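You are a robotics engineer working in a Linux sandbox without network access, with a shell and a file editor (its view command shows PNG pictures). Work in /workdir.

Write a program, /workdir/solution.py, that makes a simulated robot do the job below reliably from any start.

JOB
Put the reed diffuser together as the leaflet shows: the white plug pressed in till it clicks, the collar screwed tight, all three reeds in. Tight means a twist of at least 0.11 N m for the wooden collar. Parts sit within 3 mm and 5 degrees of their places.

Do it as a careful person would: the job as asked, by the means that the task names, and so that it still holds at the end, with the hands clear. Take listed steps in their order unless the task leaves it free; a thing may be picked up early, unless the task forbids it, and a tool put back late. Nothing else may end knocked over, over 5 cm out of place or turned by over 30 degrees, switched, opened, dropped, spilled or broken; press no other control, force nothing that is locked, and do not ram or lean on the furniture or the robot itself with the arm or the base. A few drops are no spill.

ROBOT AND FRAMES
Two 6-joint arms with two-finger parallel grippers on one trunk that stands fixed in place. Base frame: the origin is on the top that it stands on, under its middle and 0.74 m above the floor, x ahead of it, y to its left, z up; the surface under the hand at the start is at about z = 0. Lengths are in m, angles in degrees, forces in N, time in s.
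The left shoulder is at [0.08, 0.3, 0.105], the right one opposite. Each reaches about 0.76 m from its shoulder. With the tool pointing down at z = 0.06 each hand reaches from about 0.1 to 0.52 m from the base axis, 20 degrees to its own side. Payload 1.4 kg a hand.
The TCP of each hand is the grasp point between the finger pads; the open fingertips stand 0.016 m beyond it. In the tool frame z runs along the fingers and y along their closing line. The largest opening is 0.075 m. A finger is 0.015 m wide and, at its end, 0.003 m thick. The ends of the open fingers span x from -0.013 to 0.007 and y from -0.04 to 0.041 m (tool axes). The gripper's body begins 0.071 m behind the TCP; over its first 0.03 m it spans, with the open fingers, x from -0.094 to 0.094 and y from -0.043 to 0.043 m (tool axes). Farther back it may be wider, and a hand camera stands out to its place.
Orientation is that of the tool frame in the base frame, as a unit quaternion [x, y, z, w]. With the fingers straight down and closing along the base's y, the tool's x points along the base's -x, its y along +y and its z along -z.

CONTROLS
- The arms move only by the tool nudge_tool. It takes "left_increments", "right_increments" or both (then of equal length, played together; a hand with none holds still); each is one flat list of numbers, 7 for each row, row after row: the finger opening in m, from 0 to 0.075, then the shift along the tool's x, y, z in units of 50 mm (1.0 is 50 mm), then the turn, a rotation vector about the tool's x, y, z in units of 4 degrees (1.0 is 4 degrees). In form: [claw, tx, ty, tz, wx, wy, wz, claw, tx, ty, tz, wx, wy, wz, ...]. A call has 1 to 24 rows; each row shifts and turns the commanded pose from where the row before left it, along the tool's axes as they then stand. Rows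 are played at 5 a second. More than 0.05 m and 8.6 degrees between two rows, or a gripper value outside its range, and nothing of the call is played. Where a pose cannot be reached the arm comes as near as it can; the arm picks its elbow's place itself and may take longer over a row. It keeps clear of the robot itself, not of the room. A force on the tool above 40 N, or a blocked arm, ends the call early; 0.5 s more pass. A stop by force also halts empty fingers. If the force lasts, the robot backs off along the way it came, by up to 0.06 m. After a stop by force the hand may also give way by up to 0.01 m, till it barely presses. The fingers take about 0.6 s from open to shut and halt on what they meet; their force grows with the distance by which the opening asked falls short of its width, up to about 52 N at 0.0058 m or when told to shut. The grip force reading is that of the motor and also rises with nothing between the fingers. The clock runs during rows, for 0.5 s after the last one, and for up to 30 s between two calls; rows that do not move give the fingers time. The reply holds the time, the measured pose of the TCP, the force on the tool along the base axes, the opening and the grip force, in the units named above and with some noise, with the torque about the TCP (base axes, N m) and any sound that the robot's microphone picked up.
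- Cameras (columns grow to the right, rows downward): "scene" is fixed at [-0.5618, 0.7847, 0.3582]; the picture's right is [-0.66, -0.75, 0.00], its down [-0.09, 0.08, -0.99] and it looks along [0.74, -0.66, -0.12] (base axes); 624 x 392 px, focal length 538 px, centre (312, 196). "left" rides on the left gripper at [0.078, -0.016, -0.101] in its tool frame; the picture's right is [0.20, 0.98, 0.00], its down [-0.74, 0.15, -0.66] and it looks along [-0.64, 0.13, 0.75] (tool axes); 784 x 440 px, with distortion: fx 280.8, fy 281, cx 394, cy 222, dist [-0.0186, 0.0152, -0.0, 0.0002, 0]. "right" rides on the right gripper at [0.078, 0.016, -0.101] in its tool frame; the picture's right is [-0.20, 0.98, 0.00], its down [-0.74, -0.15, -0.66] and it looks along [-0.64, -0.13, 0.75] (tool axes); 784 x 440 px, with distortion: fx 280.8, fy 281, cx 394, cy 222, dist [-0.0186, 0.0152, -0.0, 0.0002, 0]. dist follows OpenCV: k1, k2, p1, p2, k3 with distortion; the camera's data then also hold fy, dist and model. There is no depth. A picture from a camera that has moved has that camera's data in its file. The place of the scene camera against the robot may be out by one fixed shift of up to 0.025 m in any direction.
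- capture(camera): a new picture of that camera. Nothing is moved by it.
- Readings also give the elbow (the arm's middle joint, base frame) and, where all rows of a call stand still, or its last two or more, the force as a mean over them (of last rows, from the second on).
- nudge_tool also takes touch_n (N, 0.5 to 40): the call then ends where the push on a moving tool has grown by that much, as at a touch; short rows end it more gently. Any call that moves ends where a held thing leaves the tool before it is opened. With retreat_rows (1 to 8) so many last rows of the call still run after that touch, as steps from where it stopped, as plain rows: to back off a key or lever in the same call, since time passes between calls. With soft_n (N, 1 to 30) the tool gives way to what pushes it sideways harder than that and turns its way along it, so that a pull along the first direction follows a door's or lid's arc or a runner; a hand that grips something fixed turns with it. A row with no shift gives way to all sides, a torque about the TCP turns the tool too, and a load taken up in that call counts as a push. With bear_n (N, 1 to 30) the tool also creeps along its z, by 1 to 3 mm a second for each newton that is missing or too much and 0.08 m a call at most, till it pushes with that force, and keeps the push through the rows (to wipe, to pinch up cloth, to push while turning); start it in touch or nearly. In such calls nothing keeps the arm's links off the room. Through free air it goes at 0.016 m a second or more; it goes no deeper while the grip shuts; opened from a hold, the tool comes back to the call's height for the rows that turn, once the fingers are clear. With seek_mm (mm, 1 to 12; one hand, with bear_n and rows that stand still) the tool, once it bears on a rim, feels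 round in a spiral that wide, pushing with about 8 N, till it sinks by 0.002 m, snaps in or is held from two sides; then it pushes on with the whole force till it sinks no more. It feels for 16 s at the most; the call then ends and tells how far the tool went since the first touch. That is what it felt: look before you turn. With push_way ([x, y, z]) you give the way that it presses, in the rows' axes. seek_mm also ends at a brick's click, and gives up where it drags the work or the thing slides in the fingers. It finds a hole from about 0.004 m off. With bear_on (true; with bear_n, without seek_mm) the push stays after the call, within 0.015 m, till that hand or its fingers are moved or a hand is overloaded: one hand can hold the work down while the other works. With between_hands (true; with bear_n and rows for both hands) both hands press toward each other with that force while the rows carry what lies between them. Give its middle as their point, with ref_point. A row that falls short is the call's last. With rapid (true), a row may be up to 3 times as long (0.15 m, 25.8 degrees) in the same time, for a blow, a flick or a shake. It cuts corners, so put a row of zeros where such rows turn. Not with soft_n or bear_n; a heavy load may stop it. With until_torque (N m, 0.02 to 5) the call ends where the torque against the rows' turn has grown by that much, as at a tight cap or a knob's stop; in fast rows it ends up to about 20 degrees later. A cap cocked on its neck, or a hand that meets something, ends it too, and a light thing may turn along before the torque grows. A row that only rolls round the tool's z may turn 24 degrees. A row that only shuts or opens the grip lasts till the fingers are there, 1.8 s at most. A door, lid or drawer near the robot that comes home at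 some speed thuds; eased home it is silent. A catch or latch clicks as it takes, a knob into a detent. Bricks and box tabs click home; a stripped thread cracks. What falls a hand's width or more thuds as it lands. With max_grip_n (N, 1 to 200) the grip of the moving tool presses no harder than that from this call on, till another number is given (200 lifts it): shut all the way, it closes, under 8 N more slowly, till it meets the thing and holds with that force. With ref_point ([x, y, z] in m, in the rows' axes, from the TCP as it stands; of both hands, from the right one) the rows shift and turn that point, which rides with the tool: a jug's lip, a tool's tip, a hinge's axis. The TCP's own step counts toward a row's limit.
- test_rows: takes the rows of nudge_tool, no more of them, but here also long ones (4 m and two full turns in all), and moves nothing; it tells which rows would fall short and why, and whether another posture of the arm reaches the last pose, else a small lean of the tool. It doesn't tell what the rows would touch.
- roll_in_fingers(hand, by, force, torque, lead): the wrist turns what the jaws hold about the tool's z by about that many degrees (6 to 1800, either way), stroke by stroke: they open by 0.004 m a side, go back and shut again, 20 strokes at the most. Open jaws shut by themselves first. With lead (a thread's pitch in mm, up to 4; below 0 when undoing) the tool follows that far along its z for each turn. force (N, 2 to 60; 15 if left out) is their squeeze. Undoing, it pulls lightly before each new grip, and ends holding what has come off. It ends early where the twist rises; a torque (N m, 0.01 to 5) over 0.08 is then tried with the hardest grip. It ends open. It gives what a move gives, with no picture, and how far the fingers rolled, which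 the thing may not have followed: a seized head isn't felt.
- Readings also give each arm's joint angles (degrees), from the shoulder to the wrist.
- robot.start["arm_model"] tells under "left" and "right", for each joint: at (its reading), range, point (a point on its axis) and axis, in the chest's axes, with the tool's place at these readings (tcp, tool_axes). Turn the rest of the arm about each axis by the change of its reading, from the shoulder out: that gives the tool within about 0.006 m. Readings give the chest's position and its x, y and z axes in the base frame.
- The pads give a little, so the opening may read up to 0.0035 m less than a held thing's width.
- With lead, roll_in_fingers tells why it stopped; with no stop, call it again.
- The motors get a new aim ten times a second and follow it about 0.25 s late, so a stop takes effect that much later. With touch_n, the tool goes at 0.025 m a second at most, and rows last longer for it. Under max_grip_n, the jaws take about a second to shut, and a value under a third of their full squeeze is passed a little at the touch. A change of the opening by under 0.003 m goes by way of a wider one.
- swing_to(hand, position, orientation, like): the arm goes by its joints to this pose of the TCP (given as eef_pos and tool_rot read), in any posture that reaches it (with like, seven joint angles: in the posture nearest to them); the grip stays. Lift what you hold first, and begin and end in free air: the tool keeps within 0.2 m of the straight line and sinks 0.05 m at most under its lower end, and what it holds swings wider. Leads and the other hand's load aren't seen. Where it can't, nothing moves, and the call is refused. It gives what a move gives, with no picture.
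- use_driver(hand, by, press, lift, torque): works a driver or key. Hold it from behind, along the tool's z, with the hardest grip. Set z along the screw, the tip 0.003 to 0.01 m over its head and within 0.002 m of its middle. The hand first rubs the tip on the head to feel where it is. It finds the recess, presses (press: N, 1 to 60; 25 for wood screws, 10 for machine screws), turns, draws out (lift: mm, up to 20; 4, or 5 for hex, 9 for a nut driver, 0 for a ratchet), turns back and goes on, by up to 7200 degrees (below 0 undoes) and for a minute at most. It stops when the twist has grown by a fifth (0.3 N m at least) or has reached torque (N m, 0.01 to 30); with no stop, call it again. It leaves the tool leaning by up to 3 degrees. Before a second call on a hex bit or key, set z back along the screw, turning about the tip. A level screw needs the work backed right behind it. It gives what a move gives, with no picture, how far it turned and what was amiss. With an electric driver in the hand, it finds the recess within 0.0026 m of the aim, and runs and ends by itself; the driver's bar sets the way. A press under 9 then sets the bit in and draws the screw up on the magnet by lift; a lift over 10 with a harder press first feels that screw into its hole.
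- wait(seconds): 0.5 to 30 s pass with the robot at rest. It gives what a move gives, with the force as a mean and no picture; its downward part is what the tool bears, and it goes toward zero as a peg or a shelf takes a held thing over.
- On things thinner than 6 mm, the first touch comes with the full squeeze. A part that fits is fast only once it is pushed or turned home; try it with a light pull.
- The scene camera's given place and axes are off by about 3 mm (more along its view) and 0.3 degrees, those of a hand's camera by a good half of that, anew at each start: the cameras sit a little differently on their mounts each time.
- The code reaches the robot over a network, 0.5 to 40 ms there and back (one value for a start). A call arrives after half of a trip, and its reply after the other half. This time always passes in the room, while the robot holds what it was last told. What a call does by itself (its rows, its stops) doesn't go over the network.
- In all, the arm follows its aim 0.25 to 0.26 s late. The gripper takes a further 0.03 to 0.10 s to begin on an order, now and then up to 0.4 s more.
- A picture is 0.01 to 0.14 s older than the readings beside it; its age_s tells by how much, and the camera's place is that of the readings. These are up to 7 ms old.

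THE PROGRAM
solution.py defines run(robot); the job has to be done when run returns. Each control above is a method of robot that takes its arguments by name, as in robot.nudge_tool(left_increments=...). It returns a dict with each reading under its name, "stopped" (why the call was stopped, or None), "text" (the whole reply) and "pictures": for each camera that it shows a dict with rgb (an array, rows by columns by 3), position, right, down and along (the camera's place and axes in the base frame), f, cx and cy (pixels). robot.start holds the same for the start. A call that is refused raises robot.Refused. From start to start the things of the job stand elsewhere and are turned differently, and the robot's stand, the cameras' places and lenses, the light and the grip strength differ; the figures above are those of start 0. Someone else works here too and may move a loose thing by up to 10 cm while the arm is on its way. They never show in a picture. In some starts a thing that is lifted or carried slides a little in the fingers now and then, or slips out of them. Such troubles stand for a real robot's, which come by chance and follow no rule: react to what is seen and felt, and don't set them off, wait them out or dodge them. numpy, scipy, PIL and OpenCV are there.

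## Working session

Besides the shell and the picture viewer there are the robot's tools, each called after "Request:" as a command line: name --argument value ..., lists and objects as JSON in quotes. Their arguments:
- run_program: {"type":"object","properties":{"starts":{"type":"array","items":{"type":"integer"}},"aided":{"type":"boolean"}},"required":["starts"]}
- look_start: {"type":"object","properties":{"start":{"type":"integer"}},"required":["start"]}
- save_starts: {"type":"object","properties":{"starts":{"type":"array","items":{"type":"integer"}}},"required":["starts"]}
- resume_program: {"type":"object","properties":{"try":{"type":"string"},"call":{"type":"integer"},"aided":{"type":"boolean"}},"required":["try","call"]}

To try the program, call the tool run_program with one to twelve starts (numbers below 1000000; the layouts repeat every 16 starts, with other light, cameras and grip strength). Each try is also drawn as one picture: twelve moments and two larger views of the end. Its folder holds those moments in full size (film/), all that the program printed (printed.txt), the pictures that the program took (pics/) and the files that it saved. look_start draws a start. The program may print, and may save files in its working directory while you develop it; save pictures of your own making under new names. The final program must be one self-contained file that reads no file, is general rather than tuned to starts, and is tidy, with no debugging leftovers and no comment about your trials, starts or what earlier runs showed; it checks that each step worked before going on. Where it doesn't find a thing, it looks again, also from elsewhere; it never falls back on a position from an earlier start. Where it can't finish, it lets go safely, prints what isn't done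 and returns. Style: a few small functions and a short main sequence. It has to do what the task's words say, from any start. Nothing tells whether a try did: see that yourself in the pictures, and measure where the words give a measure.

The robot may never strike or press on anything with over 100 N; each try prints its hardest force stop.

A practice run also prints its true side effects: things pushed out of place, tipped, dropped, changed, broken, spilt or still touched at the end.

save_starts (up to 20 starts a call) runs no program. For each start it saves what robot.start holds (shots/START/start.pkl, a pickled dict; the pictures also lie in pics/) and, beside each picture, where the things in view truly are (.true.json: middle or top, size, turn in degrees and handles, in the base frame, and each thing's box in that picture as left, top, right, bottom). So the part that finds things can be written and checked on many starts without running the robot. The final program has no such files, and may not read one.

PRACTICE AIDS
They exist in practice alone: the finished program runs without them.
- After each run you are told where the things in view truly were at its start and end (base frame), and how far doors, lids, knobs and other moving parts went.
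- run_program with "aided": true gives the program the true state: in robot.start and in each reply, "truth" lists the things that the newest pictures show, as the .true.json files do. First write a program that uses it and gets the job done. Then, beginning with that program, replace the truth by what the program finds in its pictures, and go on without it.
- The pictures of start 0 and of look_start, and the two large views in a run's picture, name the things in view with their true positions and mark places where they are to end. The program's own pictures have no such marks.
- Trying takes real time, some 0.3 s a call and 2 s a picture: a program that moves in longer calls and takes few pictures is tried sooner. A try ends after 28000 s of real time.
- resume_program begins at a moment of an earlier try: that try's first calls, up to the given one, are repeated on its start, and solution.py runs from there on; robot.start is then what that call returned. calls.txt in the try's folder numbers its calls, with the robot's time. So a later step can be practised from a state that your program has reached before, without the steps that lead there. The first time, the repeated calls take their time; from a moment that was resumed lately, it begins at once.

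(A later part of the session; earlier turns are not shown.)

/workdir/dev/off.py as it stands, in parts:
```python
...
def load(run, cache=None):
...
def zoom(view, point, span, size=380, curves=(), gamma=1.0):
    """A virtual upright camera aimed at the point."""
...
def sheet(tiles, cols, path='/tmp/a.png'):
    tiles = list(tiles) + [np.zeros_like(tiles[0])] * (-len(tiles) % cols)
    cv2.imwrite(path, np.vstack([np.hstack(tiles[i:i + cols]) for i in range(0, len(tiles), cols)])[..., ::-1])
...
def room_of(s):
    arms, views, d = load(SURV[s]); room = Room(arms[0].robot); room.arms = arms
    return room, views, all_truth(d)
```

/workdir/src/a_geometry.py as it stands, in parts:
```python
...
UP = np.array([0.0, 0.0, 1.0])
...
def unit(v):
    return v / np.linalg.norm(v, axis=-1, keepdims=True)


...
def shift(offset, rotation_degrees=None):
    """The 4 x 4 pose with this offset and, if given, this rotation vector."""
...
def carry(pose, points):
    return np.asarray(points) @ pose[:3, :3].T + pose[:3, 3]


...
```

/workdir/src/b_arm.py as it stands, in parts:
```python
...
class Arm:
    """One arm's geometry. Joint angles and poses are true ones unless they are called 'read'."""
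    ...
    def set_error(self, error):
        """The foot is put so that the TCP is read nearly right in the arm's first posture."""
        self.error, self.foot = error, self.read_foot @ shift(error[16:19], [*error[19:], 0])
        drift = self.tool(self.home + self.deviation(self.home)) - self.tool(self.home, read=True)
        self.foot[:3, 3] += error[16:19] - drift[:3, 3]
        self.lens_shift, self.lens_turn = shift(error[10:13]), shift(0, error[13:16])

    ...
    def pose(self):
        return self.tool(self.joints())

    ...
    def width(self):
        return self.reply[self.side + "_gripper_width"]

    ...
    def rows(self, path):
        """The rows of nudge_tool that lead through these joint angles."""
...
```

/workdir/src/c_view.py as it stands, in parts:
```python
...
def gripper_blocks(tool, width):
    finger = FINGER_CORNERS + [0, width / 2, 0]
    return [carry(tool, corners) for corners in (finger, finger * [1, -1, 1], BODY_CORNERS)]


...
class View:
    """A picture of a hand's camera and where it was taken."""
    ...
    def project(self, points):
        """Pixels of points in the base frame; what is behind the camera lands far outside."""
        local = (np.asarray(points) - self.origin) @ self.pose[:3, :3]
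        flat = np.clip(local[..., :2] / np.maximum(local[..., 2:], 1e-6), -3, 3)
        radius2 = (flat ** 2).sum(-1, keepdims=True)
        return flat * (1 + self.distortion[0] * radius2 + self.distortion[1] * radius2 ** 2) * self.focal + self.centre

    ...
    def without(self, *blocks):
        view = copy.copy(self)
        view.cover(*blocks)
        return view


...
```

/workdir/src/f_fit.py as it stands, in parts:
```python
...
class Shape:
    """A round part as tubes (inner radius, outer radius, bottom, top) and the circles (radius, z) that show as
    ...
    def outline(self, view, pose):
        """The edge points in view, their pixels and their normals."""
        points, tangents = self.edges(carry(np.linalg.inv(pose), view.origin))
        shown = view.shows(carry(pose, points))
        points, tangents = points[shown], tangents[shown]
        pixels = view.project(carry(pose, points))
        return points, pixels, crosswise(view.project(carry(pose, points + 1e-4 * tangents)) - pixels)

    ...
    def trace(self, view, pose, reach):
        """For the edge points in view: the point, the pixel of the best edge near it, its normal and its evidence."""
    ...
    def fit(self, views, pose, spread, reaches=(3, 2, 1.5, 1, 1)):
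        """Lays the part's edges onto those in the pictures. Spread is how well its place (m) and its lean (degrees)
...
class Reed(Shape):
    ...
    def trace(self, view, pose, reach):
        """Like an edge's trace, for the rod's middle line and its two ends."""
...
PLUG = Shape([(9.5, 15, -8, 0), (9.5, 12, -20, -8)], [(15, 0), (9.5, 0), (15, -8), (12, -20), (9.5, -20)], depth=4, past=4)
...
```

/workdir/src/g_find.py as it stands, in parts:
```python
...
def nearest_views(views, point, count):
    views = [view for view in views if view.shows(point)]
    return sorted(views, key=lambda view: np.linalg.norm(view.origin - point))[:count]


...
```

```bash
cd /workdir && cat >> dev/off.py <<'E'
def load2(run):
    """Views of a run with the new dev log (pictures from pics/)."""
    d = pickle.load(open(f'/workdir/runs/{run}/log.pkl', 'rb')); log = d['log']
    class R: start = log[0][2]
    files = [f for f in sorted(glob.glob(f'/workdir/runs/{run}/pics/*.png')) if not f.split('/')[-1].startswith('000')]
    caps = [i for i, l in enumerate(log) if l[0] == 'capture']; files = files[len(files) - len(caps):]
    arms = [Arm(R, s) for s in ('left', 'right')]
    for a, e in zip(arms, d['errors']): a.set_error(e)
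    class Lazy(dict):
        def __missing__(s, i):
            for a in arms: a.reply = next(l[2] for l in log[i::-1] if a.side + '_gripper_width' in l[2])
            side = log[i][1]['camera']; p = dict(log[i][2]['pictures'][side], rgb=cv2.imread(files[caps.index(i)])[..., ::-1].copy())
            v = s[i] = View(arms[side == 'right'], p); v.hands = {a.side: (a.pose(), a.width()) for a in arms}
            v.truth = {t['name']: t for t in log[i][2].get('truth') or []}; v.reeds = [t for t in log[i][2].get('truth') or [] if t['name'] == 'diffuser reed']
            return v
    d['caps'] = caps
    return arms, Lazy(), d
def dots(view, shape, pose): return carry(pose, shape.outline(view, pose)[0])
E
python - <<'E'
exec(open('/workdir/dev/off.py').read())
import pickle
for r in ('006_start9',):
    d=pickle.load(open(f'runs/{r}/log.pkl','rb'))
    for n,k,x in d['log']:
        if x.get('heard'): print(x['heard'], '|', x['stopped'], '|', x['text'][:700])
print(open('runs/006_start9/printed.txt').read()[-1800:])
arms,V,d=load2('021_start9')
tiles=[]
for i in (63,69,75):
    v=V[i]; P,q=PLUG.fit([v],shift([.3205,.0793,.020]),(.004,.004,.0001,.1,.1)); print(i,P[:3,3],q)
    tiles+= [zoom(v,P[:3,3]-UP*.008,.05,curves=[dots(v,PLUG,P)])]
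for i in (92,95,98):
    v=V[i]; tiles.append(zoom(v,[.1988,.0378,.125],.08))
sheet(tiles,3)
E
```

```text
snap | None | t: 97.7
left_eef_pos: [0.2001, 0.0378, 0.1206]
left_tool_rot: [0.363, 0.932, -0.013, -0.014]
left_contact_force: [2.4, -2.3, 7.4]
left_mean force: [2.04, -3.11, 4.89]
left_moment: [0.1, -0.03, -0.01]
left_gripper_width: 0.0287
left_grip_force: 40.5
left_joint angles: [58.4, 14.9, 0.0, 88.9, 76.5, 87.8, 15.8]
left_elbow: [0.1051, 0.2239, 0.3569]
right_eef_pos: [0.2686, -0.3359, 0.3081]
right_tool_rot: [0.081, 0.934, -0.031, 0.346]
right_contact_force: [1.0, 0.1, 0.6]
right_mean force: [0.16, -0.05, -0.03]
right_moment: [0.02, -0.03, 0.0]
right_gripper_width: 0.0751
right_grip_force: 0.0
right_joint angles: [-9.6, -25.4, 0.0, 85.1, 79.5, 90.3, 0.2]
right_elbow: [-0.0344, -0.2859, 0.3414]
left 
141.1] lag [1.3 0.7 1. ] F [2.3, -4.5, 0.1] M [0.01, 0.02, 0.01] w 0.0287 40.4 
   truth [([0.197, 0.037, 0.121], 41.0, 0), ([0.199, 0.036, 0.05], 112.0, 0)]
in hand [ 0.0043  0.022  -0.9997  0.0006 -0.0004  0.0115] 0.8613861386138614 [0.0078 0.0209 0.9998 0.2069 0.0392 0.1301]
rim [0.2084 0.0389 0.0999] 0.5520833333333334
 t 91.1 p [209.3  38.7 134.3] lag [ 1.9 -0.1  0.9] F [2.1, -1.6, 0.7] M [-0.01, 0.08, 0.01] w 0.0287 40.6 
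   truth [([0.2, 0.036, 0.115], 41.0, 0), ([0.199, 0.036, 0.05], 112.0, 0)]
[0.2094 0.0389 0.123 ] 0.8235294117647058 [0.2084 0.0387 0.0996] 0.40425531914893614
bear 3 t 94.4 p [208.8  38.7 124.9] lag [ 1.3 -0.2 -8.5] F [1.96, -3.1, 1.8] M [0.03, -0.01, -0.02] w 0.0287 40.2 
   truth [([0.2, 0.036, 0.105], 41.0, 0), ([0.199, 0.036, 0.05], 112.0, 0)]
bear 6 t 97.7 p [208.4  38.7 117.5] lag [  0.9  -0.2 -15.9] F [2.04, -3.11, 4.89] M [0.1, -0.03, -0.01] w 0.0287 40.5 {'heard': 'snap'}
   truth [([0.199, 0.036, 0.098], 41.0, 0), ([0.199, 0.036, 0.05], 112.0, 0)]
bear 10 t 100.9 p [208.6  39.  117.1] lag [  1.1   0.1 -16.3] F [0.95, -0.82, 10.0] M [0.07, -0.08, -0.04] w 0.0287 41.0 
   truth [([0.199, 0.036, 0.098], 41.0, 0), ([0.199, 0.036, 0.05], 112.0, 0)]
bear 15 t 104.1 p [208.4  39.1 116.6] lag [  0.9   0.2 -16.8] F [1.29, -1.18, 15.13] M [0.07, -0.03, -0.02] w 0.0287 40.6 
   truth [([0.199, 0.036, 0.098], 41.0, 0), ([0.199, 0.036, 0.05], 112.0, 0)]
bear 20 t 107.4 p [208.3  39.4 116.2] lag [  0.8   0.5 -17.2] F [1.87, -2.07, 20.19] M [0.11, -0.11, -0.03] w 0.0287 40.5 
   truth [([0.199, 0.037, 0.098], 41.0, 0), ([0.199, 0.037, 0.05], 112.0, 0)]
bear 30 t 110.7 p [206.7  40.9 111.4] lag [ -0.9   2.  -22. ] F [2.4, -2.35, 27.99] M [0.15, -0.21, -0.05] w 0.0287 40.2 
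   truth [([0.199, 0.037, 0.098], 41.0, 0), ([0.199, 0.037, 0.05], 112.0, 0)]

63 [0.3199 0.0802 0.02  ] 0.8482382867570127
69 [0.3198 0.08   0.02  ] 0.7540497590435876
75 [0.3197 0.0797 0.02  ] 0.6406492719717034
```

View /tmp/a.png

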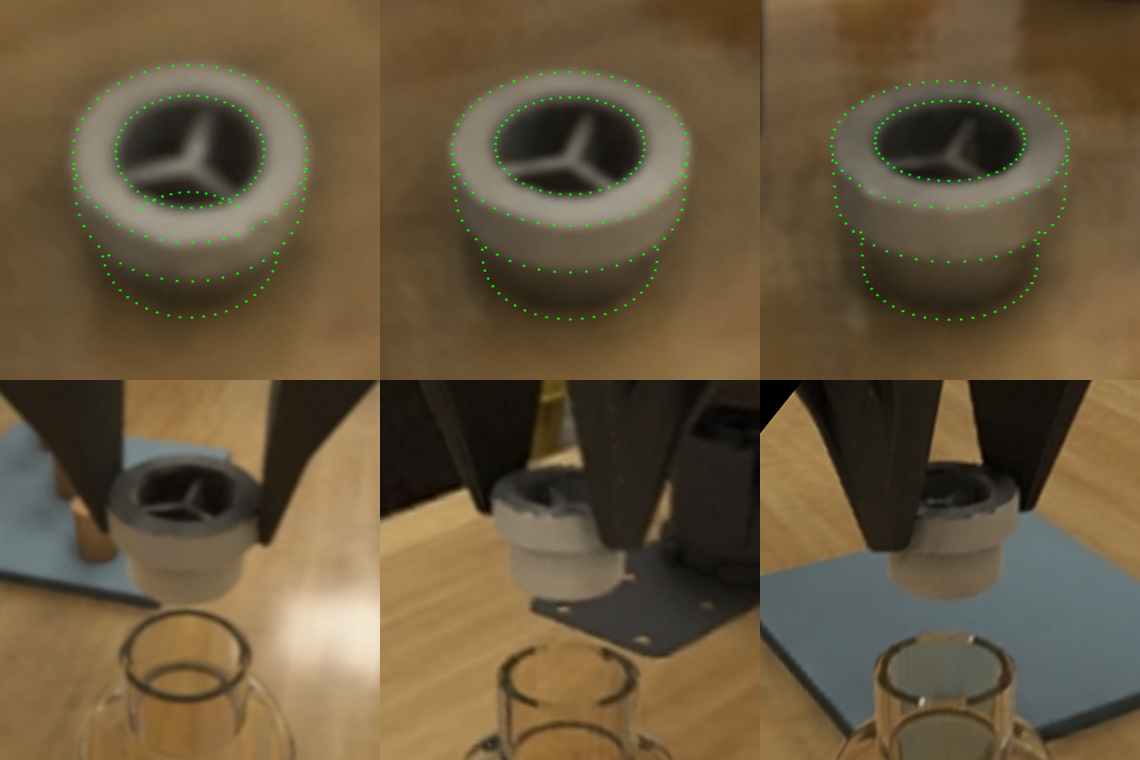

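```bash
cd /workdir && cat > /tmp/t4.py <<'E'
exec(open('/workdir/dev/off.py').read())
from scipy.optimize import least_squares
def plug(p): ro,ri,h,rb,H=p; return Shape([(ri, ro, -h, 0), (ri, rb, -H, -h)], [(ro, 0), (ri, 0), (ro, -h), (rb, -H)])
def collar(p): ro,ri,H=p; return Shape([(ri, ro, -4, 0), (17.5, ro, -H, -4)], [(ro, 0), (ri, 0), (ro, -H)])
def refine(make,p,sets,fixH=None):
    p=np.array(p,float)
    for it in range(3):
        sh=make(p); rows=[]; rhs=[]; blocks=[]
        for views,P in sets:
            P,q=sh.fit(views,P,(.003,.003,.003,2,2)); A=[];B=[];b=[]
            for v in views:
                pts,pix,nrm,st=sh.trace(v,P,1.2)
                if len(pts)<12: continue
                r=np.hypot(pts[:,0],pts[:,1])*1000; z=-pts[:,2]*1000; out=unit(pts*[1,1,0])
                def d(dp): return ((v.project(carry(P,pts+dp*1e-5))-v.project(carry(P,pts)))*nrm).sum(1)*100
                if make is plug: cols=[d(out)*(abs(r-p[0])<.01),d(out)*(abs(r-p[1])<.01),d(-UP+0*out)*(abs(z-p[2])<.01),d(out)*(abs(r-p[3])<.01),d(-UP+0*out)*(abs(z-p[4])<.01)]
                else: cols=[d(out)*(abs(r-p[0])<.01),d(out)*(abs(r-p[1])<.01),d(-UP+0*out)*(abs(z-p[2])<.01)]
                res=((pix-v.project(carry(P,pts)))*nrm).sum(1); w=np.clip(st/.1,0,1)/np.sqrt(1+2*res**2)
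                A.append(np.array(cols).T*w[:,None]); B.append(np.array([d(e+0*out) for e in np.eye(3)]+[d(np.cross(e,pts)*50) for e in np.eye(3)[:2]]).T*w[:,None]); b.append(res*w)
            A,B,b=np.vstack(A),np.vstack(B),np.concatenate(b)
            Pr=lambda M: M-B@np.linalg.lstsq(B,M,rcond=None)[0]
            rows.append(Pr(A)); rhs.append(Pr(b))
        p=p+np.linalg.lstsq(np.vstack(rows),np.concatenate(rhs),rcond=None)[0]; print(p.round(2))
arms,V,d=load2('021_start9'); caps=d['caps']
sets=[]
for i,j,k in zip(caps,caps[1:],caps[2:]):
    if i>78 and [d['log'][n][1]['camera'] for n in (i,j,k)]==['left','right','right'] and V[i].hands['left'][0][2,3]<.16:
        hand=gripper_blocks(*V[i].hands['left']); sets.append(([V[i],V[j].without(*hand),V[k].without(*hand)], shift(carry(V[i].hands['left'][0],[0,0,.005]))))
print(len(sets)); refine(plug,[15,9.5,8,12,20],sets)
ps=[];cs=[]
for s in (0,2,3,5,7,9,11):
    room,views,T=room_of(s); _,poses,_=pickle.load(open(f'dev/room_{s}.pkl','rb'))
    ps.append((nearest_views(views,poses[1][:3,3],8),poses[1])); cs.append((nearest_views(views,poses[2][:3,3],8),poses[2]))
print('survey'); refine(plug,[15,9.5,8,12,20],ps); refine(collar,[21.5,11,29],cs)
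E
OMP_NUM_THREADS=1 python /tmp/t4.py
```

```text
23
[14.77  9.54  7.97 11.93 19.81]
[14.65  9.58  7.95 11.87 19.65]
[14.58  9.6   7.94 11.82 19.52]
survey
[15.01  9.37  7.19 11.91 19.71]
[15.01  9.3   6.83 11.81 19.57]
[15.01  9.28  6.69 11.72 19.49]
[21.43 10.83 27.75]
[21.41 10.76 27.47]
[21.4  10.74 27.38]
```

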